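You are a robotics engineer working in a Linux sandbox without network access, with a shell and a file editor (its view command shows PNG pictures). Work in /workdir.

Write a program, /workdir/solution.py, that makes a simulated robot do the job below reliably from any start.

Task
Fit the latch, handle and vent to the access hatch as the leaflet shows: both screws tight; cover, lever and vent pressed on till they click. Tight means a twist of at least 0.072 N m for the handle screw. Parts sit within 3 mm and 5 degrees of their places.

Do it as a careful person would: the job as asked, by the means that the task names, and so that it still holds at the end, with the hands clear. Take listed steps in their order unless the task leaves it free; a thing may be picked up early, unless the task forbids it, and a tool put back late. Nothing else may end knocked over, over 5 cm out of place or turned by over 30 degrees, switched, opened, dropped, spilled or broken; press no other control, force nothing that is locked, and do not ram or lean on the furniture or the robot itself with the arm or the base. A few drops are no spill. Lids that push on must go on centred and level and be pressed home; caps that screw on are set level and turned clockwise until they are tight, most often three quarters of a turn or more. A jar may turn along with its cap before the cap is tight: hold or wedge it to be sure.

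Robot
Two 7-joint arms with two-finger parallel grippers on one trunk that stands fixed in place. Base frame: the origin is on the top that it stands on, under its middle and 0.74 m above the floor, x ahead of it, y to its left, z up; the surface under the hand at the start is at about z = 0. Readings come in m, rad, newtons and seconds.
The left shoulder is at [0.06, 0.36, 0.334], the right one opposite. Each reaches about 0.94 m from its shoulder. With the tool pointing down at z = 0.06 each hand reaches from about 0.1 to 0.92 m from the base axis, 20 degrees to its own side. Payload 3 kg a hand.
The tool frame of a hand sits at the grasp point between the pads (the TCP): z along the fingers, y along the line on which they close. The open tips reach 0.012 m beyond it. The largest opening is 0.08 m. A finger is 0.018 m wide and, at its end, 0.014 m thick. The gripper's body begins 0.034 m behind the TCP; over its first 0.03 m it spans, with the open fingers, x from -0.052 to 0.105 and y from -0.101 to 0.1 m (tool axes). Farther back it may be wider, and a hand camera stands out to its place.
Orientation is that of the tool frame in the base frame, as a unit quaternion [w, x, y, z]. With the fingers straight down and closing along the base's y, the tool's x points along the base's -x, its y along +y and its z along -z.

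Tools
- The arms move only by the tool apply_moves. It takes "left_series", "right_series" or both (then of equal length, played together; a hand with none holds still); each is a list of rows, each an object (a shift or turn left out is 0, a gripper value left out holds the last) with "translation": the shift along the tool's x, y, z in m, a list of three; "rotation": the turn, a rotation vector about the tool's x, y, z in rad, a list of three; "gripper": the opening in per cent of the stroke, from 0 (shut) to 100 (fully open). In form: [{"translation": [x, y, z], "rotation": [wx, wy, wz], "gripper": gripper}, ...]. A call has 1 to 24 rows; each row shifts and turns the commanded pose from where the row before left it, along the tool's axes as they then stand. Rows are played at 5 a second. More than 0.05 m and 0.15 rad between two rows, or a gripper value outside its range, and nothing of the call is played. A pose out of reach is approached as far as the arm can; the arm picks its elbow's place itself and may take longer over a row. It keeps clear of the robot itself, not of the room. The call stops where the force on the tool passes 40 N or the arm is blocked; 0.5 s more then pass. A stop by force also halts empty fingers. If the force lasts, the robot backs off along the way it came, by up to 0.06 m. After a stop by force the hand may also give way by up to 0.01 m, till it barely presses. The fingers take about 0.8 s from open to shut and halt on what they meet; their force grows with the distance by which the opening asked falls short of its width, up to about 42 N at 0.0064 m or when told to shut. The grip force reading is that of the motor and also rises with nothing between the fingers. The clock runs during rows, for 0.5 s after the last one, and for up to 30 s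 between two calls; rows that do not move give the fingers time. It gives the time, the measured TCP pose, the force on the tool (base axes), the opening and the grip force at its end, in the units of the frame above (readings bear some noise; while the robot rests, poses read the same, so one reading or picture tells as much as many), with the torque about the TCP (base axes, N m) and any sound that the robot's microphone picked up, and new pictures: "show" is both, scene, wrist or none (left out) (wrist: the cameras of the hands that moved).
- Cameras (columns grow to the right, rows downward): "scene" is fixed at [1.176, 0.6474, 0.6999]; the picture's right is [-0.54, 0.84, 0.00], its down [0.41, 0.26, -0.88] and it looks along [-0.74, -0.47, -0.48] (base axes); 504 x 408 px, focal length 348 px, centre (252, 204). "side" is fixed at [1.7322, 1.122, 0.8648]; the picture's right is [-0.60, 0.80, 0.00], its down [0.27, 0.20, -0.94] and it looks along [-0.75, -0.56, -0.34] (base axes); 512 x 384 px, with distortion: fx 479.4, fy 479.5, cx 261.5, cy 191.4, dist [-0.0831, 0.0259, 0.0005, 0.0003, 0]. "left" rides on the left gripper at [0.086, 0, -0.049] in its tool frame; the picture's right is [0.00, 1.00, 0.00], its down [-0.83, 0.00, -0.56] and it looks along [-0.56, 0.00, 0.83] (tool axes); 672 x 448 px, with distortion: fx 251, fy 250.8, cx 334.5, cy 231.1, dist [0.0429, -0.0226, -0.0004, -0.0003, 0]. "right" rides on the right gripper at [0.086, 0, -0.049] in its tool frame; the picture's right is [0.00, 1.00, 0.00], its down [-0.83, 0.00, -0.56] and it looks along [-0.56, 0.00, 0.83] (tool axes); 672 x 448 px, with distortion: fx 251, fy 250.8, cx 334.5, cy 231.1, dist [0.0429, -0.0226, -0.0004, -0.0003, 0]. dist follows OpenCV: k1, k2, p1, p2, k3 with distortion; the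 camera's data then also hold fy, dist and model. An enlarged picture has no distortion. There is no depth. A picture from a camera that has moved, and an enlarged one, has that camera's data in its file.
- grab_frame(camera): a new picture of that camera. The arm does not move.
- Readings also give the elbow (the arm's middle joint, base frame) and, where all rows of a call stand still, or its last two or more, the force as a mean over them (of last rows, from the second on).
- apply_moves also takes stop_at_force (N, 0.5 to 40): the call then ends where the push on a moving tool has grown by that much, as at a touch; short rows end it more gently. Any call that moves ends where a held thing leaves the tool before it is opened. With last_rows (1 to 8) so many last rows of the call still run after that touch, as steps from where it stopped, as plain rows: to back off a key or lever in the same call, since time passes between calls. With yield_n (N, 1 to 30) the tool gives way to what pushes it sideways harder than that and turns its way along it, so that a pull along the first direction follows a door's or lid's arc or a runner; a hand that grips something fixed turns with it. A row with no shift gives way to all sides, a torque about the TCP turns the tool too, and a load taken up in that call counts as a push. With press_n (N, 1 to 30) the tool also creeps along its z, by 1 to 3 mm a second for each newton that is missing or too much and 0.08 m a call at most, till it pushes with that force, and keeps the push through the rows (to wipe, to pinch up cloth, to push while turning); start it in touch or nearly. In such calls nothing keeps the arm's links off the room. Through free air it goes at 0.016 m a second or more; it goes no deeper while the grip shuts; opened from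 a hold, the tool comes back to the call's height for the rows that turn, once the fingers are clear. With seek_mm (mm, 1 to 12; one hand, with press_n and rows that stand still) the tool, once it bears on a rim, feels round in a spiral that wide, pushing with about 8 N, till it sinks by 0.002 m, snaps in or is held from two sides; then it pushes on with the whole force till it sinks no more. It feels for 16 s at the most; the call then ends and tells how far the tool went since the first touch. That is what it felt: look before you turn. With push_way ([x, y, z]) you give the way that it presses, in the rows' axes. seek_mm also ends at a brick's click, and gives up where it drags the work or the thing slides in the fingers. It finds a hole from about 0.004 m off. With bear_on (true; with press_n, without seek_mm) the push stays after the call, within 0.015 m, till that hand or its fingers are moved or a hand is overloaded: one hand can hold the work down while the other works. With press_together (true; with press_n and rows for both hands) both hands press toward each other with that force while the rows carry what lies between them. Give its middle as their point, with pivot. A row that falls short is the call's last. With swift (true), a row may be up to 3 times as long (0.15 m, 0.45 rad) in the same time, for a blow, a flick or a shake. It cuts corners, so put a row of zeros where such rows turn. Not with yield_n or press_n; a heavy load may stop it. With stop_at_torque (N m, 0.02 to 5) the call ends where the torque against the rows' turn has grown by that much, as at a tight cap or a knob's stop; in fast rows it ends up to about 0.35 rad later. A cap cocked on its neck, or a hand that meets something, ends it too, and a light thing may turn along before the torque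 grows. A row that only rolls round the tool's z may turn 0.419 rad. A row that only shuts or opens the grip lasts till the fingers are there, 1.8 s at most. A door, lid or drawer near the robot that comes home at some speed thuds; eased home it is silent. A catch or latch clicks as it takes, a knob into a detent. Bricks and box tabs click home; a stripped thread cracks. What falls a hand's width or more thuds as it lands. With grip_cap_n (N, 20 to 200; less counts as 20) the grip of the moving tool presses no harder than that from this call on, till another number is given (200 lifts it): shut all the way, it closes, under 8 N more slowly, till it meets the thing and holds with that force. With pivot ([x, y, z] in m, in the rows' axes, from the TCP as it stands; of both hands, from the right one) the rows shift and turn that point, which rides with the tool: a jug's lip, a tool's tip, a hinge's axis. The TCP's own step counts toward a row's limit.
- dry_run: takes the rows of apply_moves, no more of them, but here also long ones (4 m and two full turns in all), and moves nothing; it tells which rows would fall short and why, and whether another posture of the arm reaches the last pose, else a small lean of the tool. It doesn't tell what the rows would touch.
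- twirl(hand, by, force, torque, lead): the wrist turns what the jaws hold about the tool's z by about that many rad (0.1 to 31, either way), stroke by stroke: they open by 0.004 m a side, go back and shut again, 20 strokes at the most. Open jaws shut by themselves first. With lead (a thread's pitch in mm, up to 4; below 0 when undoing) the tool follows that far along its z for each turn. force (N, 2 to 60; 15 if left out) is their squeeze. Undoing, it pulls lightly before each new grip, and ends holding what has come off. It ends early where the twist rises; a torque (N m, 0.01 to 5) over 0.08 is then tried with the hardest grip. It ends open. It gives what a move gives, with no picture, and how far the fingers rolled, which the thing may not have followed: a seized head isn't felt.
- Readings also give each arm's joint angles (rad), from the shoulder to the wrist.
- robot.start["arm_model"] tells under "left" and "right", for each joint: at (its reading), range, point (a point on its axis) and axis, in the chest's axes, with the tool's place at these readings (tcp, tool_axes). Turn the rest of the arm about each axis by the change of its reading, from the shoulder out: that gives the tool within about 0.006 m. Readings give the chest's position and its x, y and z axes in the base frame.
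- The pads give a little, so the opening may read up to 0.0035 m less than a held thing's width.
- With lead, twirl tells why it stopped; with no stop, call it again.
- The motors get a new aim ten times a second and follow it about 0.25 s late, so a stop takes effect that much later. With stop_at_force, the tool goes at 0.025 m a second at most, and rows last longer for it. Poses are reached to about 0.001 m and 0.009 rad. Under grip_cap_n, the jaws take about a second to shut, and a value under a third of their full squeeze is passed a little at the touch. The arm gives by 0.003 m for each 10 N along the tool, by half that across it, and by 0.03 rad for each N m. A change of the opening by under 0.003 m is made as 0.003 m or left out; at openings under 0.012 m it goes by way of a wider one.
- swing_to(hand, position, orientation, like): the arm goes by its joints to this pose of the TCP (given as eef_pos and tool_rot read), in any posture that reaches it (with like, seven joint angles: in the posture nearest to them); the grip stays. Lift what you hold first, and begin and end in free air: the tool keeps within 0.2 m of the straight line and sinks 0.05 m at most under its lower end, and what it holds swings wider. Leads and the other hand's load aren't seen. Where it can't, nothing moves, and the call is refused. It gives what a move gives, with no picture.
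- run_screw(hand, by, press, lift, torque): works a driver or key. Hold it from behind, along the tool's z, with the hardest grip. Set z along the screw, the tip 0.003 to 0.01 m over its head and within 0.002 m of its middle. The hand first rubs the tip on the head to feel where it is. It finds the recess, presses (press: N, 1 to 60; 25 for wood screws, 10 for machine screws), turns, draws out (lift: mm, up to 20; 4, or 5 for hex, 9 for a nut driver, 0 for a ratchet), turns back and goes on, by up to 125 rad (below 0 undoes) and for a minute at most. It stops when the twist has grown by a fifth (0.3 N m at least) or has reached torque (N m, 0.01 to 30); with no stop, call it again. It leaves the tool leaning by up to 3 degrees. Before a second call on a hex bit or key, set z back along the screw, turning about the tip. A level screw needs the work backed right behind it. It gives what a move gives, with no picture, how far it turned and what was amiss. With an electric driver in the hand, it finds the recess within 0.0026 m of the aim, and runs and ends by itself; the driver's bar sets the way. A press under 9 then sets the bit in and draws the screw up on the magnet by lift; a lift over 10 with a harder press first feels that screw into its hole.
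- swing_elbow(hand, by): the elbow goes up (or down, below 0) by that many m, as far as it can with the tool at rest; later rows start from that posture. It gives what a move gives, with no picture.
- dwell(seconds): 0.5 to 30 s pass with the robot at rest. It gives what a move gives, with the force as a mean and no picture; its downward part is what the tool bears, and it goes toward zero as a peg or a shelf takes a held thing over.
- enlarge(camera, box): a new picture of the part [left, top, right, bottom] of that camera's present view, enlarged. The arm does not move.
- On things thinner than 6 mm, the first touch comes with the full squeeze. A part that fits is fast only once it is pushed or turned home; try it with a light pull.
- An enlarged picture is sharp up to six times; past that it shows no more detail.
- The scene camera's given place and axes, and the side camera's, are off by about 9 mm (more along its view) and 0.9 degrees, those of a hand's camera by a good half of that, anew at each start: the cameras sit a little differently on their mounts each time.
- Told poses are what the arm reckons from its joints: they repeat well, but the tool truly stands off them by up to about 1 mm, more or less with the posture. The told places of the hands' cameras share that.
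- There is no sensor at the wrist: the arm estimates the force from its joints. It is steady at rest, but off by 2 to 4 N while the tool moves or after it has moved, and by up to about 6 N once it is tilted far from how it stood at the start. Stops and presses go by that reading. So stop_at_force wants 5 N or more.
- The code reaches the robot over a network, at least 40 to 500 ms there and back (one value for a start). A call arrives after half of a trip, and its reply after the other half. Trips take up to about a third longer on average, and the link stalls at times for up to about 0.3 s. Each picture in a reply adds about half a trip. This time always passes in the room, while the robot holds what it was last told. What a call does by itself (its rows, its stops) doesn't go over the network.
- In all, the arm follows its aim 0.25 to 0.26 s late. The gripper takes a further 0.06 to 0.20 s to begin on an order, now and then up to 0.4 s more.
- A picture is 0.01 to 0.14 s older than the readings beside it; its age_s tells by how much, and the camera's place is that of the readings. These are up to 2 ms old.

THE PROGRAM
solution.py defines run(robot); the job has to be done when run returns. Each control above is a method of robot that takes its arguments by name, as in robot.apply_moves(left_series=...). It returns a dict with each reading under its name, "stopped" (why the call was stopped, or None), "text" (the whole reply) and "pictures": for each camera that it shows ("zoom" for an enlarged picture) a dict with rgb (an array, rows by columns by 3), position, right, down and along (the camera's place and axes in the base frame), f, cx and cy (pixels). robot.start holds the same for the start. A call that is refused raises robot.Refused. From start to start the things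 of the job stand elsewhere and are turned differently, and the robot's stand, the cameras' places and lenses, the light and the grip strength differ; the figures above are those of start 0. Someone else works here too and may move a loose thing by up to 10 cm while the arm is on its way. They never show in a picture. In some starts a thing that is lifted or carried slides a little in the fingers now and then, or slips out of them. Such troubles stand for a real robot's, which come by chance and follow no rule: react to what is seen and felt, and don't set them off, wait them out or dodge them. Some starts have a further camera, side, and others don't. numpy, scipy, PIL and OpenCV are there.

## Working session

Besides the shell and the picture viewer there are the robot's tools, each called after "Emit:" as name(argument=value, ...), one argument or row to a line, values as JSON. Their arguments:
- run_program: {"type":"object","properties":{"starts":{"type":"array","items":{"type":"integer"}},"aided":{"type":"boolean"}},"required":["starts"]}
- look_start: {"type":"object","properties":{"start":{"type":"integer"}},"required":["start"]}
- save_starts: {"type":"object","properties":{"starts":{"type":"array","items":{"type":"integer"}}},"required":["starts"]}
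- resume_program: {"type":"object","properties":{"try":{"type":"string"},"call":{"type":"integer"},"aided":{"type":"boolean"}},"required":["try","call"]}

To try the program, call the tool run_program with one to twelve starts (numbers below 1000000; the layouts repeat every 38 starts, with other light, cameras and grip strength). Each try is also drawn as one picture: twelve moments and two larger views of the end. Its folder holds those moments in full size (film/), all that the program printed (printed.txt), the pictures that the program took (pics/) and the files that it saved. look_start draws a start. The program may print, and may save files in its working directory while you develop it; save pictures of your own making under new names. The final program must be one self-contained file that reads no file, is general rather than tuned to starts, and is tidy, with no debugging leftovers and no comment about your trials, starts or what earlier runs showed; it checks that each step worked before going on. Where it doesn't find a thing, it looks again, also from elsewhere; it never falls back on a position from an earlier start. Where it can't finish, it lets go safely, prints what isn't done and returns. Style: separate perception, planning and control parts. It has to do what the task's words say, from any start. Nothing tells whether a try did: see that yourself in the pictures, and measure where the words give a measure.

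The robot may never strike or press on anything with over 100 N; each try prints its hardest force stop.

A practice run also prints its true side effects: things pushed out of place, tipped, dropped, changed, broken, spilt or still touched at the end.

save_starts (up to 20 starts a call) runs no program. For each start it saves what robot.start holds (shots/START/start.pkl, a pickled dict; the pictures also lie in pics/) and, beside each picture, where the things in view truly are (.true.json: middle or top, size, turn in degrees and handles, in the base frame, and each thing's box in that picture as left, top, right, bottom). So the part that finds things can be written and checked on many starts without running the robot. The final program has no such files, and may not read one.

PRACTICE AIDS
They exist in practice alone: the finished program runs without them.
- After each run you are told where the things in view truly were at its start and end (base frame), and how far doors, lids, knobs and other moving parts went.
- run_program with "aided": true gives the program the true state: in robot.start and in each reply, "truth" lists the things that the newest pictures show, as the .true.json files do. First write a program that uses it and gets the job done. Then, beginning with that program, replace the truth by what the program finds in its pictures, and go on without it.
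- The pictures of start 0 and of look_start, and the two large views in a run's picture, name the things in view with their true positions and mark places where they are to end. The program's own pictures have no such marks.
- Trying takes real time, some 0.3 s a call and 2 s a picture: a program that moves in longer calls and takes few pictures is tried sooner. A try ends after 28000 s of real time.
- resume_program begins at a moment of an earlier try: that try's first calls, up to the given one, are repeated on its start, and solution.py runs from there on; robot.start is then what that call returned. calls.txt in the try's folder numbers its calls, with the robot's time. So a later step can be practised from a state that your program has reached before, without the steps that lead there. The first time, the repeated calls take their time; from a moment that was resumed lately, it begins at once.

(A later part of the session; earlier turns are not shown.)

```bash
cd /workdir; wc -l src/*.py; grep -n "FOOT_MARGIN" src/*.py; cat dev/o1 | tail -20; cat dev/o2 | tail
```

```text
   127 src/a_geometry.py
    99 src/b_models.py
   189 src/b_parts.py
   246 src/c_perception.py
   360 src/c_search.py
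   109 src/d_kinematics.py
   299 src/e_planning.py
   229 src/f_choices.py
   324 src/f_moves.py
   160 src/g_control.py
   301 src/h_sight.py
   201 src/i_handling.py
   367 src/j_job.py
  3011 total
src/e_planning.py:167:    FOOT_MARGIN = 18 * MM
src/e_planning.py:197:        hand[:, arm.sphere_links[lower] == 0, :10] -= self.FOOT_MARGIN - 3 * MM
src/e_planning.py:199:        return np.min([room.min(1) - self.ARM_MARGIN, own.min((1, 2)) - self.FOOT_MARGIN, hand.min(1)], 0)
3 park latch [520, 15] HATCH [ 45. 120.] 15 spi:45/45 c11 way:first screw HATCH [  0. -30.] 0 (fir:1/1) fir:46/38 way:second screw [no way 1] FAIL second screw **LIFT (sec:14/14) sec:46/38 (lev:37/52) <30/60> lev:0/0 96s
15 park latch [520, 45] HATCH [-30.  90.] 30 spi:22/22 c5 ros:44/45 way:first screw [no way 8] FAIL first screw **LIFT way:first screw [no way 8] FAIL first screw **SWAP right way:first screw [no way 0] FAIL first screw **LIFT (fir:22/22) fir:46/38 c5 **SWAP left way:second screw [no way 17] FAIL second screw **LIFT way:second screw [no way 17] FAIL second screw **SWAP right (sec:22/22) (sec:1/1) sec:46/37 c6 **SWAP left (lev:1/0) <45/45> lev:0/0 121s
20 park latch [520, 75] park first screw [535, 225] HATCH [ 0. 90.] 0 spi:23/22 c6 ros:31/30 (fir:0/0) fir:46/38 (sec:0/0) sec:46/38 way:lever [no way 10] FAIL lever **LIFT way:lever [no way 10] FAIL lever **SWAP right way:lever [no way 0] FAIL lever **LIFT way:lever [no way 0] FAIL lever 44s
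22 spi:23/23 c7 way:first screw [no way 0] FAIL first screw **LIFT way:first screw [no way 0] FAIL first screw **SWAP right way:first screw [no way 0] FAIL first screw **LIFT way:first screw [no way 0] FAIL first screw 43s
25 spi:23/23 c5 (fir:29/29) fir:46/38 (sec:29/29) sec:46/38 (lev:22/7) <30/60> lev:0/0 49s
26 spi:22/23 c5 (fir:14/14) fir:46/38 way:second screw HATCH [45. -0.] 0 (sec:37/37) sec:46/38 <10/60> lev:0/0 43s
27 spi:22/23 c5 (fir:0/0) fir:46/38 way:second screw [no way 8] FAIL second screw **LIFT (sec:7/7) sec:46/38 lev:2/7 77s
28 spi:22/23 c5 (fir:1/1) fir:46/38 way:second screw HATCH [45.  0.] 0 (sec:22/22) sec:46/38 <14/60> lev:0/0 47s
30 spi:23/22 c5 (fir:1/1) fir:46/37 (sec:14/14) sec:46/37 <38/53> lev:0/0 46s
21 spi:45/45 c11 (fir:1/1) fir:46/38 (sec:1/1) sec:46/38 (lev:15/15) <45/45> lev:0/0 61s
32 spi:22/23 c5 ros:23/23 (fir:22/22) fir:46/38 (sec:1/1) sec:46/38 (lev:10/7) <45/45> lev:0/0 51s
33 spi:23/23 c5 (fir:0/0) fir:46/38 (sec:31/31) sec:46/37 (lev:24/22) <45/45> lev:0/0 46s
34 spi:22/23 c5 (fir:1/1) fir:46/38 (sec:1/1) sec:46/38 (lev:22/23) <45/45> lev:0/0 44s
35 spi:23/23 c5 ros:30/30 (fir:8/7) fir:46/38 (sec:22/22) sec:46/38 (lev:8/7) <45/45> lev:0/0 49s
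36 spi:15/15 c5 (fir:7/7) fir:46/38 way:second screw HATCH [30. -0.] 0 (sec:16/16) sec:46/38 lev:7/8 ven:22/22 35s
37 spi:22/23 c7 way:cassette park lever [235, 210] HATCH [-30.   0.] 0 (cas:38/38) (fir:38/38) fir:46/38 (sec:23/23) sec:46/38 <45/45> lev:0/0 104s
31 spi:22/23 c5 (fir:1/1) fir:46/38 (sec:2/2) sec:46/38 way:lever [no way 0] FAIL lever **LIFT (lev:7/8) <30/60> lev:0/0 54s
13 spi:15/15 c5 way:first screw HATCH [30. -0.] 0 (fir:22/22) fir:46/37 (sec:31/31) sec:46/37 <28/60> lev:0/0 38s
5 (fir:1/1) fir:46/37 way:second screw [no way 0] FAIL second screw **LIFT way:second screw HATCH [30.  0.] 0 (sec:8/8) sec:46/38 (lev:10/8) <45/45> lev:0/0 60s
```

```bash
cd /workdir; cat src/e_planning.py
```

```text
# ======================================================================================
# Planning: clearance and routes
# ======================================================================================

class Trouble(Exception):
    """A step did not work as it was planned."""


class Unreachable(Trouble):
    """The arm has no way to where it is wanted."""


class Cramped(Trouble):
    """The working hand has no room, and nothing that it could move would give it any."""


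class Slid(Trouble):
    """A part no longer sits in the fingers as the plan has it."""


class Thing:
    """A part with its last known pose, which is None while it is lost or held."""

    def __init__(self, name, kind, pose=None, seat=None):
        self.name, self.kind, self.pose, self.seat = name, kind, pose, seat
        self.fitted = False
        self.is_tight = False
        self.presses = self.misses = self.sightings = 0
        self.taken_from = None
        self.last_place = None
        self.searched = []

    @property
    def middle(self):
        return apply(self.pose, self.kind.middle)


class World:
    """What is known about the room."""

    MAST = (False, shift(-0.03, 0, 0.5), np.array([0.11, 0.07, 0.5]))
    UNSEEN = (False, shift(0.85, 0, 0), np.array([0.65, 1.2, 0.37]))
    BENCH_TOP = np.array([[-0.2, -0.1], [0.57, 0.27]])

    def __init__(self):
        self.bench = None
        self.is_surveyed = False
        self.hatch, self.driver = Thing("hatch", HATCH), Thing("driver", DRIVER)
        self.parts = [Thing(seat.name, seat.kind, seat=seat) for seat in SEATS]
        self.things = [self.hatch, self.driver, *self.parts]
        self.arms = {}
        self.sounds = ""
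        self.mishaps = []

    def riders(self):
        """The parts that are in or on the hatch."""
        return [part for part in self.parts if part.fitted or part.pose is not None
                and is_inside(False, np.array([0.125, 0.095, 0.2]), apply(inverse(self.hatch.pose), part.middle))]

    def loose(self):
        return [part for part in self.parts if part.pose is not None and not part.fitted]

    def move_hatch(self, pose):
        for part in self.riders():
            part.pose = rigid(pose @ inverse(self.hatch.pose) @ part.pose)
        self.hatch.pose = rigid(pose)

    def shapes(self, without=()):
        """The holders and the things, each with its pose."""
        fixed = [] if self.bench is None else [(HOLDERS, self.bench), (LEAFLET, self.bench)]
        return fixed + [(t.kind.shape, t.pose) for t in self.things if t.pose is not None and t not in without]

    def solids(self, without=()):
        return [solid for shape, pose in self.shapes(without) for solid in shape.placed(pose)]

    def obstacles(self, side, without=()):
        fixed = [self.UNSEEN] if self.bench is None else SURROUNDINGS.placed(self.bench)
        if self.bench is not None and not self.is_surveyed:
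            fixed.append((True, self.bench, np.array([0.06, 0.06, 0.24])))
        others = [solid for other, solids in self.arms.items() if other != side for solid in solids]
        return Solids(fixed + [self.MAST] + others + self.solids(without))

    def overhang(self, points):
        """How far points lie beyond the edge of the bench."""
        local = apply(inverse(self.bench), points)[..., :2]
        return np.maximum(self.BENCH_TOP[0] - local, local - self.BENCH_TOP[1]).max(-1)


class Solids:
    """Boxes and cylinders, with the distances of other things from them."""

    def __init__(self, placed):
        self.round, self.poses, self.halves = (np.array(column) for column in zip(*placed))
        self.spans = self.extents(slice(None), self.poses[:, :3, :3])

    def distances(self, points):
        axes = self.poses[:, :3, :3]
        local = points @ np.hstack(list(axes)) - np.einsum("oj,oji->oi", self.poses[:, :3, 3], axes).ravel()
        local = np.abs(local).reshape(points.shape[:-1] + (-1, 3))
        local[..., self.round, 0] = np.hypot(local[..., self.round, 0], local[..., self.round, 1])
        local[..., self.round, 1] = 0
        beyond = local - self.halves
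        return np.linalg.norm(np.maximum(beyond, 0), axis=-1) + np.minimum(beyond.max(-1), 0)

    def extents(self, index, axes):
        """How far solids reach along axes that are given in their own frames."""
        sizes = np.abs(axes) * self.halves[index, None]
        return sizes[..., 2] + np.where(self.round[index, None], np.hypot(sizes[..., 0], sizes[..., 1]),
                                        sizes[..., 0] + sizes[..., 1])

    def lowest(self, poses):
        """The height of our lowest point, for each pose that we may be put in."""
        placed = np.asarray(poses)[:, None] @ self.poses
        return (placed[..., 2, 3] - self.extents(slice(None), placed[..., 2:3, :3])[..., 0]).min(1)

    def gaps(self, others, poses, far=0.03, enough=-np.inf):
        """For each pose of the other solids and each of these, at least how far it is from all of ours.

        A pose is not looked at further once one of its gaps is found to be under enough.
        """
        placed = np.asarray(poses)[:, None] @ others.poses
        centres, spans = placed[..., :3, 3], others.extents(slice(None), placed[..., :3, :3])
        gaps = np.full(placed.shape[:2], far)
        for o, pose in enumerate(self.poses):
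            offsets = centres - pose[:3, 3]
            n, k = np.nonzero(np.all(np.abs(offsets) - spans - self.spans[o] < gaps[..., None], -1)
                              & (gaps.min(1, keepdims=True) >= enough))
            if not len(n):
                continue
            theirs, offset = placed[n, k, :3, :3].transpose(0, 2, 1) @ pose[:3, :3], offsets[n, k] @ pose[:3, :3]
            apart = np.full(len(n), -np.inf)
            for axes_of in (self.face_axes, self.edge_axes):
                near = np.nonzero(apart < gaps[n, k])[0]
                if len(near):
                    axes = axes_of(theirs[near], offset[near])
                    along = np.abs(axes @ offset[near, :, None])[..., 0] - self.extents([o], axes)
                    along -= others.extents(k[near], axes @ theirs[near].transpose(0, 2, 1))
                    apart[near] = np.maximum(apart[near], along.max(1))
            gaps[n, k] = np.minimum(gaps[n, k], apart)
        return gaps

    @staticmethod
    def face_axes(theirs, offset):
        radial = unit(offset[:, None] * (1, 1, 0) + 1e-7)
        return np.concatenate([np.broadcast_to(np.eye(3), theirs.shape), theirs, radial], 1)

    @staticmethod
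    def edge_axes(theirs, _):
        return unit(np.concatenate([theirs @ skew(axis) for axis in np.eye(3)], 1) + 1e-7)


@functools.lru_cache(maxsize=None)
def hand_solids(millimetres):
    return Solids(hand_shape(millimetres * MM).solids)


class Space:
    """The room that one arm has, with its fingers at some opening and maybe a load between them.

    A load is a kind and its pose in the tool frame.
    """

    BODY_MARGIN = np.where(np.arange(len(hand_shape(0).solids)) < 8, 0, 2 * MM)
    ARM_MARGIN = 8 * MM
    FOOT_MARGIN = 18 * MM
    FREE = 12 * MM
    CLUTTER = 56 * MM

    def __init__(self, world, arm, opening, load=None, without=()):
        self.world, self.arm, self.load = world, arm, load
        self.obstacles = world.obstacles(arm.side, without)
        self.hand = hand_solids(round(opening / MM))
        self.carried = None if load is None else Solids(load[0].shape.placed(load[1]))

    def hand_gaps(self, poses):
        return (self.obstacles.gaps(self.hand, poses) - self.BODY_MARGIN).min(1)

    def gaps(self, poses):
        """The clearance in free air, which begins above whatever may lie on the bench unnoticed."""
        gaps = np.minimum(self.hand_gaps(poses), self.hand.lowest(poses) - self.CLUTTER)
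        if self.load is not None:
            gaps = np.min([gaps, self.obstacles.gaps(self.carried, poses).min(1), self.carried.lowest(poses) - self.CLUTTER], 0)
        return gaps

    def arm_gaps(self, joints):
        """The clearance of the links from the room, and of forearm and hand from the arm's own foot."""
        arm, links = self.arm, self.arm.links(joints)
        centres, tools = arm.spheres(links), links[:, 7] @ arm.tool
        moving, lower, outer = arm.sphere_links >= 2, arm.sphere_links <= 2, arm.sphere_links >= 5
        room = self.obstacles.distances(centres[:, moving]).min(-1) - arm.radii[moving]
        own = (np.linalg.norm(centres[:, outer, None] - centres[:, None, arm.sphere_links <= 1], axis=-1)
               - arm.radii[outer, None] - arm.radii[arm.sphere_links <= 1])
        in_tool = (centres[:, lower] - tools[:, None, :3, 3]) @ tools[:, :3, :3]
        hand = self.hand.distances(in_tool)
        hand[:, arm.sphere_links[lower] == 0, :10] -= self.FOOT_MARGIN - 3 * MM
        hand = hand.min(-1) - arm.radii[lower]
        return np.min([room.min(1) - self.ARM_MARGIN, own.min((1, 2)) - self.FOOT_MARGIN, hand.min(1)], 0)

    def postures(self, *poses):
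        """Postures at the first pose from which the arm can glide through the others, and their costs.

        In a glide the arm goes on to whichever posture is nearest.
        """
        later = None
        for index, pose in reversed(list(enumerate(poses))):
            joints = self.arm.postures(pose)
            costs = np.where(self.arm.slack(joints) > 0.02, 0.0, np.inf)
            if later is not None:
                distance, angle = difference(pose, poses[index + 1])
                nearest = np.linalg.norm(joints[:, None] - later[0], axis=-1).argmin(1)
                is_smooth = np.abs(joints - later[0][nearest]).max(1) < 0.2 + 6 * distance + 1.5 * angle
                costs = np.maximum(costs, np.where(is_smooth, later[1][nearest], np.inf))
            good = np.nonzero(costs < np.inf)[0]
            if len(good):
                gaps = self.arm_gaps(joints[good])
                crowding = np.where(gaps < 0, np.inf, 1.5 * np.maximum(1 - gaps / (20 * MM), 0))
                costs[good] = np.maximum(costs[good], self.arm.strain(joints[good]) + crowding)
            later = joints, costs
            if not np.any(costs < np.inf):
                break
        return joints[costs < np.inf], costs[costs < np.inf]

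    def best_posture(self, now, *poses):
        """The best of these postures for an arm that comes from the given one, and its cost."""
        joints, costs = self.postures(*poses)
        if not len(joints):
            return None, np.inf
        costs = costs + 0.3 * np.abs(joints - now).max(1) + 0.1 * np.linalg.norm(joints - now, axis=1)
        return joints[np.argmin(costs)], costs.min()

    def lifted(self, pose, least=0.0):
        """The pose raised till the hand is in free air, or None."""
        poses = np.array([moved(pose, EZ * height) for height in np.arange(least, least + 0.24, 0.01)])
        free = np.nonzero(self.gaps(poses) > self.FREE + 4 * MM)[0]
        return poses[free[0]] if len(free) else None

    def can_swing(self, a, b):
        shares = np.linspace(0, 1, 3 + int(np.abs(b - a).sum() / 0.06))
        joints = a + shares[:, None] * (b - a)
        tools = self.arm.links(joints)[:, 7] @ self.arm.tool
        places = tools[:, :3, 3]
        line = places[0] + shares[:, None] * (places[-1] - places[0])
        if np.linalg.norm(places - line, axis=1).max() > 0.16 or places[:, 2].min() < line[:, 2].min() - 0.04:
            return False
        if self.load is not None:
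            overhang, leans = self.world.overhang(places), np.arccos(-tools[:, 2, 2].clip(-1, 1))
            if overhang.max() > max(overhang[[0, -1]].max() + 5 * MM, -0.04):
                return False
            if leans.max() > leans[[0, -1]].max() + 25 * DEG:
                return False
        for gaps, wanted in ((self.gaps(tools), self.FREE), (self.arm_gaps(joints), 0)):
            if gaps.min() < min(wanted, gaps[0] - 1 * MM, max(gaps[-1] - 1 * MM, wanted / 2)):
                return False
        return True

    def stops_between(self, a, b, random):
        """Postures that a route may pass through, in ever wider batches."""
        ends = [self.arm.forward(a), self.arm.forward(b)]
        for wide in (0, 0, 0.5, 1, 1, 1.5, 1.5):
            batch = []
            for share, height in itertools.product((0, 0.25, 0.5, 0.75, 1), (0.04, 0.12)):
                near = np.clip(a + share * (b - a) + random.normal(0, 0.5 * wide, 7), self.arm.low, self.arm.high)
                pose = self.arm.forward(near)
                pose[:3, 3] = blend(*ends, share)[:3, 3] + random.normal(0, 0.01 + 0.05 * wide, 3)
                pose[2, 3] = max(pose[2, 3], 0.05) + height * (1 + wide)
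                pose = self.lifted(pose)
                joints = [] if pose is None else self.postures(pose)[0]
                if len(joints):
                    batch.append(joints[np.argmin(np.linalg.norm(joints - near, axis=1))])
            yield batch

    def route(self, a, b):
        """The postures to swing through from a to b, or None."""
        if self.can_swing(a, b):
            return [b]
        nodes, checked = [a, b], {(0, 1): False}
        for batch in self.stops_between(a, b, np.random.default_rng(1)):
            nodes += batch
            heights = np.array([self.arm.forward(node)[2, 3] for node in nodes])
            costs = 0.8 + 1.35 * np.abs(np.array(nodes)[:, None] - nodes).max(-1) + (2 if self.load is None else 6) * heights
            while True:
                for edge, passable in checked.items():
                    costs[edge] = costs[edge] if passable else np.inf
                before = csgraph.dijkstra(costs, indices=0, return_predecessors=True)[1]
                if before[1] < 0:
                    break
                chain = [1]
                while chain[0]:
                    chain.insert(0, before[chain[0]])
                for i, j in zip(chain, chain[1:]):
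                    if (i, j) not in checked:
                        checked[i, j] = self.can_swing(nodes[i], nodes[j])
                    if not checked[i, j]:
                        break
                else:
                    return [nodes[i] for i in chain[1:]]
        return None
```

```bash
cd /workdir; cat src/d_kinematics.py src/g_control.py
```

```text
# ======================================================================================
# Planning: the arms
# ======================================================================================

def angle_about(axis, a, b):
    """The turn about an axis that takes the vectors a to the vectors b."""
    return np.arctan2(np.cross(a, b) @ axis, np.sum(a * b, -1) - (a @ axis) * (b @ axis))


def angles_about_two(first, second, a, b):
    """Both ways to take a to b by a turn about the second axis and then one about the first.

    The axes are at right angles. Each way comes with the mask of the rows for which it exists.
    """
    along_first, along_second = b @ first, a @ second
    rest = np.sum(a * a, -1) - along_first ** 2 - along_second ** 2
    across = np.sqrt(np.maximum(rest, 0))[:, None] * np.cross(first, second)
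    middle = along_first[:, None] * first + along_second[:, None] * second
    return [(angle_about(first, c, b), angle_about(second, a, c), rest > 0)
            for c in (middle + across, middle - across)]


class Arm:
    """Kinematics of one arm, with its links as rows of spheres."""

    def __init__(self, start, side):
        model = start["arm_model"][side]
        chest = frame(start["chest position"], np.array(start["chest axes"]).T)
        self.side = side
        self.low, self.high = np.array(model["range"]).T
        self.axes = unit(np.array(model["axis"]) @ chest[:3, :3].T)
        self.points = apply(chest, model["point"])
        self.tool = chest @ frame(model["tcp"], Rotation.from_matrix(np.array(model["tool_axes"]).T).as_matrix())
        straight = self.links(-np.array([model["at"]]))[0]
        self.axes = np.array([straight[i + 1, :3, :3] @ self.axes[i] for i in range(7)])
        self.points = np.array([apply(straight[i + 1], self.points[i]) for i in range(7)])
        self.tool = straight[7] @ self.tool
        self.shoulder, self.elbow, self.wrist = shoulder, elbow, wrist = self.points[[1, 3, 5]]
        upper, fore, across = self.axes[2], self.axes[4], self.axes[3]
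        flange = apply(self.tool, (0, 0, -0.21))
        spheres = ([(0, shoulder - EZ * d, 0.085) for d in (0.1, 0.2, 0.28)]
                   + [(1, shoulder + self.axes[1] * d, 0.07) for d in (-0.06, 0.06)]
                   + [(2, shoulder + upper * np.sign(upper @ (elbow - shoulder)) * d, 0.068) for d in (0.1, 0.17, 0.24)]
                   + [(3, elbow + across * d, 0.062) for d in (-0.055, 0.055)]
                   + [(5, wrist - fore * np.sign(fore @ (wrist - elbow)) * d, 0.066) for d in (0.3, 0.23, 0.16)]
                   + [(5, wrist - fore * np.sign(fore @ (wrist - elbow)) * d + self.axes[5] * side, 0.056)
                      for d in (0.09, 0) for side in (-0.07, 0, 0.03)]
                   + [(6, flange + self.tool[:3, 2] * d, 0.052) for d in (-0.035, 0.01)])
        self.sphere_links = np.array([link for link, _, _ in spheres])
        self.sphere_points = np.array([[*point, 1] for _, point, _ in spheres])
        self.radii = np.array([radius for _, _, radius in spheres])

    def links(self, joints):
        """For each posture, the motions of the foot and the seven links from the zero posture."""
        poses = np.tile(np.eye(4), (len(joints), 8, 1, 1))
        for i in range(7):
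            step = np.tile(np.eye(4), (len(joints), 1, 1))
            step[:, :3, :3] = rotations(self.axes[i], joints[:, i])
            step[:, :3, 3] = self.points[i] - step[:, :3, :3] @ self.points[i]
            poses[:, i + 1] = poses[:, i] @ step
        return poses

    def forward(self, joints):
        return self.links(np.array([joints]))[0, 7] @ self.tool

    def postures(self, pose, last=None):
        """The elbow-bent postures within the joint ranges that put the tool at the pose."""
        if last is None:
            last = np.arange(self.low[6] + 0.03, self.high[6], 0.06)
        motion = pose @ inverse(self.tool)
        seen = apply(inverse(motion), self.shoulder) - self.points[6]
        seen = rotations(self.axes[6], last) @ seen + self.points[6] - self.wrist
        upper, fore = self.shoulder - self.elbow, self.wrist - self.elbow
        cosine = (upper @ upper + fore @ fore - np.sum(seen ** 2, -1)) / (
            2 * np.linalg.norm(upper) * np.linalg.norm(fore))
        reached = np.abs(cosine) < 1
        last, seen = last[reached], seen[reached]
        bend = wrap(angle_about(self.axes[3], fore, upper) - np.arccos(cosine[reached]))
        found = [np.zeros((0, 7))]
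        wanted = rotations(self.axes[3], -bend) @ upper - fore
        for fifth, sixth, exists in angles_about_two(self.axes[4], self.axes[5], seen, wanted):
            below = (rotations(self.axes[3], bend) @ rotations(self.axes[4], fifth)
                     @ rotations(self.axes[5], sixth) @ rotations(self.axes[6], last))
            above = motion[:3, :3] @ below.transpose(0, 2, 1)
            along = np.tile(self.axes[2], (len(last), 1))
            for first, second, _ in angles_about_two(self.axes[0], self.axes[1], along, above @ self.axes[2]):
                rest = rotations(self.axes[1], -second) @ rotations(self.axes[0], -first) @ above
                third = angle_about(self.axes[2], self.axes[1], rest @ self.axes[1])
                found.append(np.column_stack([first, second, third, bend, fifth, sixth, last])[exists])
        found = np.vstack(found)
        return found[np.all((found > self.low) & (found < self.high), 1)]

    def spheres(self, links):
        """The centres of the spheres that wrap the arm, for each posture."""
        return np.einsum("nkij,kj->nki", links[:, self.sphere_links, :3], self.sphere_points)

    def slack(self, joints):
        """How far the postures are from the ends of the joint ranges."""
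        return np.minimum(joints - self.low, self.high - joints).min(-1)

    def strain(self, joints):
        """A cost for postures near the ends of the ranges, stretched out or twisted round."""
        slack = self.slack(joints)
        near_end = 1.2 * np.maximum(1 - slack / 0.45, 0) ** 2 + 3 * np.maximum(1 - slack / 0.12, 0)
        stretched = np.maximum(1.0 - joints[:, 3], 0)
        twisted_round = np.maximum(np.abs(joints[:, [2, 4]]) - 1.4, 0).sum(1) + 3 * np.maximum(0.1 - joints[:, 5], 0)
        return near_end + 2 * stretched + twisted_round + 0.1 * np.abs(joints[:, [2, 4]]).sum(1)


# ======================================================================================
# Control: one arm with its gripper and camera
# ======================================================================================

class Hand:
    FULL_OPENING = 0.08
    TOLD_MOUNT = frame((0.086, 0, -0.049), axes_from((-0.5623, 0, 0.8269), (-0.8269, 0, -0.5623)))

    def __init__(self, robot, side, world):
        self.robot, self.side, self.world = robot, side, world
        self.arm = Arm(robot.start, side)
        self.load = None
        self.read(robot.start)
        self.aim = self.pose
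        self.mount, self.camera_shifts = np.eye(4), []
        self.lens = self.picture_of(robot.start["pictures"][side])

    def read(self, reply):
        w, x, y, z = reply[f"{self.side}_tool_rot"]
        self.pose = frame(reply[f"{self.side}_eef_pos"], Rotation.from_quat([x, y, z, w]).as_matrix())
        self.joints = np.array(reply[f"{self.side}_joint angles"])
        self.opening = reply[f"{self.side}_finger_gap"]
        self.force = np.array(reply[f"{self.side}_wrist_force"])
        self.world.sounds += reply.get("heard") or ""
        centres = self.arm.spheres(self.arm.links(self.joints[None]))[0]
        # Near the other arm's foot, the robot would swing its elbow away by itself.
        radii = self.arm.radii + np.where(self.arm.sphere_links <= 1, 0.055, 0.02)
        self.world.arms[self.side] = ([(True, frame(c), np.full(3, r)) for c, r in zip(centres, radii)]
                                      + [(False, self.pose @ shift(0.025, 0, -0.08), np.array([0.11, 0.13, 0.12]))])
        return reply

    def space(self, opening=None, without=()):
        return Space(self.world, self.arm, self.opening if opening is None else opening, self.load, without)

    def go(self, pose, *onward, posture=None, without=()):
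        """Swings through free air to the pose, in a posture from which it can glide through the onward ones."""
        if posture is None:
            posture = self.space(without=without).best_posture(self.joints, pose, *onward)[0]
        for _ in range(3):
            route = None if posture is None else self.space().route(self.joints, posture)
            if route is None or all(map(self.swing, route[:-1])) and self.swing(route[-1], pose):
                break
        if not self.is_at(pose):
            raise Unreachable("there is no free way for the arm")

    def is_at(self, pose):
        return max(difference(self.aim, pose)) < 1e-4

    def go_to_any(self, options):
        """Goes to the start of the first of the options (cost, poses, posture) that it can get to."""
        for _, poses, posture in options:
            with contextlib.suppress(Unreachable):
                self.go(poses[0], posture=posture)
                return poses
        raise Unreachable("the arm can't reach the place")

    def swing(self, joints, pose=None):
        """Goes by the joints and tells whether the arm kept to them.

        A swing that is refused is made in halves, or along a straight line once it is short.
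        """
        pose = self.arm.forward(joints) if pose is None else pose
        x, y, z, w = Rotation.from_matrix(pose[:3, :3]).as_quat()
        try:
            self.settle(pose, self.read(self.robot.swing_to(hand=self.side, position=pose[:3, 3].tolist(),
                                                            orientation=[w, x, y, z], like=joints.tolist())))
        except self.robot.Refused:
            if np.abs(joints - self.joints).max() > 0.45:
                return self.swing((self.joints + joints) / 2) and self.swing(joints, pose)
            self.glide(self.arm.forward((self.joints + joints) / 2), pose)
        if not self.is_at(pose):
            raise Unreachable("the arm did not get to where it was sent")
        return np.abs(joints - self.joints).max() < 0.4

    def settle(self, wanted, reply):
        """Keeps track of the pose that the motors aim at, and of whether the load is still there."""
        distance, angle = difference(self.pose, wanted)
        give = 8 * MM + 0.4 * MM * np.linalg.norm(self.force)
        self.aim = self.pose if reply["stopped"] or distance > give or angle > 0.1 else wanted
        if self.load is not None and (self.opening < 1 * MM or "left the" in (reply["stopped"] or "")):
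            name, self.load = self.load[0].name, None
            raise Trouble(f"the {name} slipped out of the fingers")

    def play(self, rows, **options):
        return self.read(self.robot.apply_moves(**{f"{self.side}_series": rows}, **options))

    def glide(self, *poses, step=15 * MM, **options):
        """Moves along straight lines through the poses, by at most a step per row. Tells how far short it ended."""
        path = [self.aim]
        for pose in poses:
            distance, angle = difference(path[-1], pose)
            count = max(1, math.ceil(max(distance / step, angle / min(8 * step, 0.14))))
            path += [blend(path[-1], pose, (i + 1) / count) for i in range(count)]
        for first in range(0, len(path) - 1, 24):
            part = path[first:first + 25]
            steps = [inverse(a) @ b for a, b in zip(part, part[1:])]
            reply = self.play([{"translation": s[:3, 3].tolist(), "rotation": vector_of(s[:3, :3]).tolist()}
                               for s in steps], **options)
            self.settle(part[-1], reply)
            if self.aim is not part[-1]:
                break
        return difference(self.pose, poses[-1])[0]

    def feel_along(self, *poses, force=8, step=4 * MM):
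        """Glides till it meets something. A stop that does not come again at the same place was no touch."""
        poses, before = list(poses), np.inf
        while True:
            short = self.glide(poses[0], step=step, stop_at_force=force)
            if short < 1.5 * MM and len(poses) > 1:
                poses, before = poses[1:], np.inf
            elif short < 1.5 * MM or before - short < 2 * MM:
                return difference(self.pose, poses[-1])[0]
            else:
                before = short
                self.glide(blend(self.pose, poses[0], -3 * MM / short))

    def get_clear(self):
        """Lifts the hand into free air."""
        lifted = self.space().lifted(self.aim)
        if lifted is not None and difference(lifted, self.aim)[0] > 1 * MM:
            self.glide(lifted, step=8 * MM)

    def set_opening(self, opening):
        if abs(opening - self.opening) > 1.5 * MM:
            self.play([{"gripper": float(np.clip(100 * opening / self.FULL_OPENING, 0, 100))}])

    def open_wide(self, *places):
        """Takes the empty fingers out of the camera's view, if there is room for that here and at the places."""
        is_free = self.load is None and self.space(self.FULL_OPENING).gaps([self.pose, *places]).min() > Space.FREE
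        if is_free:
            self.set_opening(self.FULL_OPENING)
        return is_free

    def grip(self, force):
        self.play([{"gripper": 0}], grip_cap_n=force)

    def zoom(self, points, margin=0.0, is_of_load=False):
        """An enlarged picture of the part of the view that holds the points."""
        pixels, depth = self.lens.project(np.array(points), self.pose @ self.TOLD_MOUNT @ self.mount)
        low, high = np.clip([pixels.min(0), pixels.max(0)], 0, self.lens.size)
        half = (high - low) / 2 + margin * self.lens.focal / depth.min()
        half = self.lens.size / 2 * np.clip((2 * half / self.lens.size).max(), 1 / 6, 1)
        middle = np.clip((low + high) / 2, half, self.lens.size - half)
        reply = self.robot.enlarge(camera=self.side, box=[*(middle - half).tolist(), *(middle + half).tolist()])
        picture = self.picture_of(reply["pictures"]["zoom"])
        self.pose = picture.told @ inverse(self.TOLD_MOUNT)
        picture.in_the_way = hand_shape(self.opening).placed(self.pose)[:9]
        if self.load is not None and not is_of_load:
            picture.in_the_way += self.load[0].shape.placed(self.pose @ self.load[1])
        return picture

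    def wide_picture(self):
        return self.picture_of(self.robot.grab_frame(camera=self.side)["pictures"][self.side])

    def picture_of(self, data):
        """The camera's told places stand off the tool's readings by a steady shift, which is taken out."""
        self.camera_shifts.append(data["position"] - place_of(self.pose @ self.TOLD_MOUNT))
        return Picture({**data, "position": data["position"] - np.median(self.camera_shifts, 0)}, self.mount)
```

```bash
cd /workdir; cat dev/t84.py; cat dev/t25.py | head -80; cat src/b_models.py
```

```text
from t76 import *
import re,glob
job=job_at('/workdir/runs/037_start224',2); A={h.hand.side:h.hand for h in job.pair}; arm=A['left'].arm
print('range',arm.low.round(2),arm.high.round(2))
def geo(J,gap):
    links=arm.links(J[None]); T=(links[:,7]@arm.tool)[0]; c=arm.spheres(links)[0]; outer=arm.sphere_links>=5; foot=arm.sphere_links<=1; lower=arm.sphere_links<=2
    own=(np.linalg.norm(c[outer,None]-c[None,foot],axis=-1)-arm.radii[outer,None]-arm.radii[foot])
    D=hand_solids(round(gap/MM)).distances((c[lower]-T[:3,3])@T[:3,:3])-arm.radii[lower,None]
    return own.min()/MM,np.unravel_index(own.argmin(),own.shape),D.min()/MM,np.unravel_index(D.argmin(),D.shape),T
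allr=[]
for d in sorted(glob.glob('/workdir/runs/03[2-7]_*')):
    if not os.path.exists(d+'/log.pkl'): continue
    for c,(nm,k,r) in replies(d).items():
        if 'left_joint angles' not in r or nm=='swing_to' and k['hand']!='left' or nm=='apply_moves' and 'left_series' not in k: continue
        J=np.array(r['left_joint angles']); m=re.search(r'left hand out of reach.*?\(row \d+: ([^;]*);',r['text'])
        allr.append((d[-3:],c,nm,J,r['left_finger_gap'],m and m.group(1)))
JJ=np.array([r[3] for r in allr]); print('least slack low',(JJ-arm.low).min(0).round(3),'high',(arm.high-JJ).min(0).round(3))
for d,c,nm,J,gap,why in allr:
    if why:
        o,oi,hh,hi,T=geo(J,gap); print(d,c,why[:34],'own %.0f'%o,tuple(map(int,oi)),'hand %.0f'%hh,tuple(map(int,hi)),'slack %.2f'%arm.slack(J),(T[:3,3]/MM).round())
ok=[(geo(J,gap),d,c) for d,c,nm,J,gap,why in allr if not why and nm=='apply_moves' and J[3]>2.6]
print('ok glides'); 
for g,d,c in sorted(ok,key=lambda x:x[0][2])[:60:4]: print(d,c,'own %.0f hand %.0f'%(g[0],g[2]),tuple(map(int,g[3])),(g[4][:3,3]/MM).round())
from data import *
# kinematic rehearsal of the whole job
def bx(w,p): return (apply(inverse(w.bench),p)*1000).round()[:2].astype(int).tolist()
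lean=lambda r:'%.0f'%(np.arccos(min(1,-r.tool[2,2]))/DEG)
class Sim:
    def __init__(s,n): s.w,s.L,s.T=full_world(n); s.log=[]; s.w.is_surveyed=True
    def fix(s):
        for p in s.w.parts[4:6]: p.pose=resting_like(s.w,SCREW,p.pose)[0]
    def take(s,part,r):
        s.L.load=(part.kind,r.held); s.L.opening=part.kind and grasps_of(part.kind).widths[r.grasp]-.001; part.pose=None
    def leave(s,part,r): part.pose=r.tool@r.held; s.L.load=None; s.L.opening=.08
    def park(s,part,keep_out,depth):
        places=list(parking_places(s.w,part,keep_out)); r=plan_fetch(s.L,part,lambda:places)
        if not r: s.log.append(f'[no park {part.name} {len(places)}]'); return False
        s.take(part,r); r=plan_putting(s.L,part,places)[0]; s.leave(part,r); s.log.append(f'park {part.name} {bx(s.w,part.middle)}'); return True
    def move_hatch(s,wishes):
        for path,way,keep in itertools.islice(plan_hatch_move(s.L,wishes),6):
            if all(s.park(p,keep,1) for p in way):
                d=inverse(s.w.bench)@path[-1]; d0=inverse(s.w.bench)@path[0]; s.log.append(f'HATCH {((d-d0)[:2,3]*1000).round()} {wrap(yaw_of(d)-yaw_of(d0))/DEG:.0f}'); s.w.move_hatch(path[-1]); return True
        s.log.append('[no hatch move]'); return False
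    def make_way(s,part,seat):
        w=s.w; s.log.append('way:'+part.name); loose=[p for p in w.loose() if p is not part]
        if not best_transfer(seat): accesses,things=[seat_accesses(s.L,part,loose)[0][1]],loose
        else: accesses,things=sources(s.L,part,[w.hatch,*w.riders(),*loose]),[w.hatch,*loose]
        sw=[swept_by(r,part.kind) for r in some_reaches(accesses)]; bl=[blockers_of(x,things) for x in sw]
        for x,b in sorted(zip(sw,bl),key=lambda o:len(o[1])+2*(w.hatch in o[1]))[:3]:
            if w.hatch in b and len(b)==1: return s.move_hatch([x for x,b in zip(sw,bl) if b==[w.hatch]])
            if b and all(s.park(p,x,1) for p in b if p is not w.hatch): return True
        s.log.append(f'[no way {len(sw)}]'); return False
    def swap(s):
        set_hand(s.L,plan_rest(s.L)); s.L=s.L.other; s.log.append('**SWAP '+s.L.side)
    def run(s):
        main=s.L; s.dp=s.w.driver.pose
        for part in s.w.parts:
            if s.L is not main: s.swap()
            if part.kind is COVER: s.w.driver.pose=s.dp
            for cramps in range(4):
                if cramps==2: s.swap(); s.w.driver.pose=s.dp
                if cramps%2: s.w.driver.pose=None; s.log.append('**LIFT')
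                if s.one(part): break
            else: return False
    def one(s,part):
            w,L=s.w,s.L
            for attempt in range(7):
                if not leaves_seats_free(w,w.hatch.pose[None]).all() and not s.move_hatch([]): return False
                seat=Choice(seat_accesses(L,part)); places=functools.cache(lambda:rank_stopovers(L,part,seat)); r=best_transfer(seat) and plan_fetch(L,part,places,seat)
                if not r:
                    if not s.make_way(part,seat): s.log.append('FAIL '+part.name); return False
                    continue
                s.take(part,r); r2=plan_delivery(L,part); r2=r2 and (0,r2)
                if r2 and (difference(r2[1].tool@r2[1].held,seated_like(w,part,r2[1].tool@r2[1].held))[1]>.7 or part.kind is LEVER and not holds_neck(inverse(r2[1].held))):
                    s.leave(part,r2[1]); s.log.append(f'<{lean(r)}/{lean(r2[1])}>'); continue
                if r2:
                    s.leave(part,r2[1]); part.pose=w.hatch.pose@part.seat.home; part.fitted=True
                    if part.kind in(SCREW,LEVER) or int(lean(r))>20 or r.cost>4: s.log.append(f'{part.name[:3]}:{lean(r)}/{lean(r2[1])}'+(' c%.0f'%r.cost if r.cost>4 else ''))
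                    if part.kind is SCREW: part.pose=release_pose(w,part)
                    if part.name=='second screw':
                        for p in w.parts[4:6]: p.pose=w.hatch.pose@p.seat.home
                        d=w.driver; tr=best_transfer(Access(L,DRIVER,s.dp,20*MM,[d],-0.08*EZ,wanted=grasps_of(DRIVER).poses[:,2,2]<-0.999))
                        if not tr: s.log.append('FAIL driver')
                    if part.kind in Job.PRESSED:
                        hh,op=Job.PRESSED[part.kind]; top=part.pose@shift(z=hh+.012); sp=L.space(op,[part]); T=[frame(place_of(top),downward(yaw_of(top)+y)) for y in np.arange(12)*30*DEG]
                        o=cheapest(sp,L.joints,[(0,[moved(t,EZ*.05),t]) for t,g in zip(T,sp.hand_gaps([moved(t,EZ*.003) for t in T])) if g>.5*MM],3)
                        if len(o)<3: s.log.append(f'PRESS {part.name} {len(o)}')
                    return True
                r2=plan_putting(L,part,places())
                if not r2: s.log.append('FAIL stop '+part.name); return False
                s.leave(part,r2[0]); s.log.append(f'({part.name[:3]}:{lean(r)}/{lean(r2[0])})')
            s.log.append('FAIL loop '+part.name); return False
def save(n,S): pickle.dump([(t.pose,t.fitted) for t in S.w.things],open(f'/tmp/state{n}.pkl','wb'))
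def state(n):
    S=Sim(n)
    for t,(p,f) in zip(S.w.things,pickle.load(open(f'/tmp/state{n}.pkl','rb'))): t.pose,t.fitted=p,f
    return S.w,S.L,S.T
if __name__=='__main__':
  for n in [int(a) for a in sys.argv[1:]]:
    t0=time.time(); S=Sim(n); S.fix(); r=S.run(); print(n,*S.log,'%.0fs'%(time.time()-t0),flush=True)
    if r is False: save(n,S)


# ======================================================================================
# Models of the things (all sizes in this part are given in millimetres)
# ======================================================================================

class Shape:
    """A thing's solids, for clearance and hiding, and points along its edges, for matching pictures.

    An edge point has a tangent, the normals of the two faces that meet there, the direction in which
    the picture is known to be darker (or zeros), the radius to which the edge is rounded, and a weight.
    """

    def __init__(self, spacing=2.0):
        self.spacing = spacing * MM
        self.solids = []
        self.edges = np.zeros((0, 17))
        self.owners = []

    def add_edges(self, points, tangents, first, second, radius=0.0, darker=(0, 0, 0), weight=1.0):
        columns = [np.broadcast_to(c, points.shape) for c in (points, tangents, first, second, darker)]
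        self.edges = np.vstack([self.edges, np.column_stack(columns + [np.tile((radius, weight), (len(points), 1))])])
        self.owners += [len(self.solids) - 1] * len(points)

    def add_line(self, a, b, first, second, radius=0.0, darker=(0, 0, 0), weight=1.0):
        count = max(2, round(np.linalg.norm(b - a) / self.spacing))
        points = a + np.outer((np.arange(count) + 0.5) / count, b - a)
        self.add_edges(points, unit(b - a), first, second, radius, darker, weight)

    def circle(self, pose, radius):
        count = max(12, round(2 * math.pi * radius / self.spacing))
        outward = rotations(EZ, np.arange(count) * 2 * math.pi / count)[:, :, 0] @ pose[:3, :3].T
        return pose[:3, 3] + radius * outward, np.cross(pose[:3, 2], outward), outward

    def box(self, xs, ys, zs, radius=0.0, drawn=True, rotation=None):
        low, high = np.array([xs, ys, zs]).T * MM
        pose, half = frame((low + high) / 2, rotation), (high - low) / 2
        self.solids.append((False, pose, half))
        core = half - radius * MM
        for i, j, k in ((0, 1, 2), (1, 2, 0), (2, 0, 1)) if drawn else ():
            for first, second in itertools.product((pose[:3, j], -pose[:3, j]), (pose[:3, k], -pose[:3, k])):
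                middle, along = pose[:3, 3] + first * core[j] + second * core[k], pose[:3, i] * core[i]
                self.add_line(middle - along, middle + along, first, second, radius * MM)
        return self

    def cylinder(self, diameter, zs, centre=(0, 0), radius=0.0, rims=(-1, 1), drawn=True):
        size, half = diameter * MM / 2, (zs[1] - zs[0]) * MM / 2
        pose = shift(centre[0] * MM, centre[1] * MM, (zs[0] + zs[1]) * MM / 2)
        self.solids.append((True, pose, np.array([size, size, half])))
        if drawn:
            along = EZ * (half - radius * MM)
            for end in rims:
                points, tangents, outward = self.circle(moved(pose, end * along), size - radius * MM)
                self.add_edges(points, tangents, outward, end * EZ, radius * MM)
            for first, second in itertools.product((EX, -EX), (EY, -EY)):
                self.add_line(pose[:3, 3] - along, pose[:3, 3] + along, first, second, size)
        return self

    def ring(self, centre, diameter, up=1, dark=1):
        """A circle on a level face; dark is 1 where it is darker inside, -1 where outside."""
        points, tangents, outward = self.circle(frame(np.array(centre) * MM), diameter * MM / 2)
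        self.add_edges(points, tangents, up * EZ, up * EZ, darker=-dark * outward)
        return self

    def square(self, centre, size, normal=EZ, dark=1, weight=1.0):
        axes = axes_from(normal, EY if abs(normal[2]) else EZ)
        centre, (u, v) = np.array(centre) * MM, (axes[:, :2] * np.array(size) * MM / 2).T
        for out, along in ((u, v), (-u, v), (v, u), (-v, u)):
            self.add_line(centre + out - along, centre + out + along, normal, normal, 0.0, -dark * unit(out), weight)
        return self

    def finish(self):
        """Drops the edges that lie inside or against another solid."""
        points, _, first, second, _, radius, _ = self.columns()
        surface = points + unit(first + second) * (radius[:, None] + 0.2 * MM)
        buried = np.zeros(len(points), bool)
        for index, (is_round, pose, half) in enumerate(self.solids):
            buried |= is_inside(is_round, half, apply(inverse(pose), surface)) & (np.array(self.owners) != index)
        self.edges = self.edges[~buried | np.all(first == second, 1)]
        return self

    def columns(self):
        e = self.edges
        return e[:, 0:3], e[:, 3:6], e[:, 6:9], e[:, 9:12], e[:, 12:15], e[:, 15], e[:, 16]

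    def placed(self, pose):
        return [(is_round, pose @ own, half) for is_round, own, half in self.solids]

    def corners(self):
        """Points that span the thing's convex hull."""
        signs = np.array(list(itertools.product((-1, 1), repeat=3)))
        rim = rotations(EZ, np.arange(16) * math.pi / 8)[:, :, 0]
        return np.vstack([apply(pose, (np.vstack([rim + EZ, rim - EZ]) if is_round else signs) * half)
                          for is_round, pose, half in self.solids])


def is_inside(is_round, half, points):
    inside = np.all(np.abs(points) <= half, -1)
    return inside & (np.hypot(points[..., 0], points[..., 1]) <= half[0]) if is_round else inside
```

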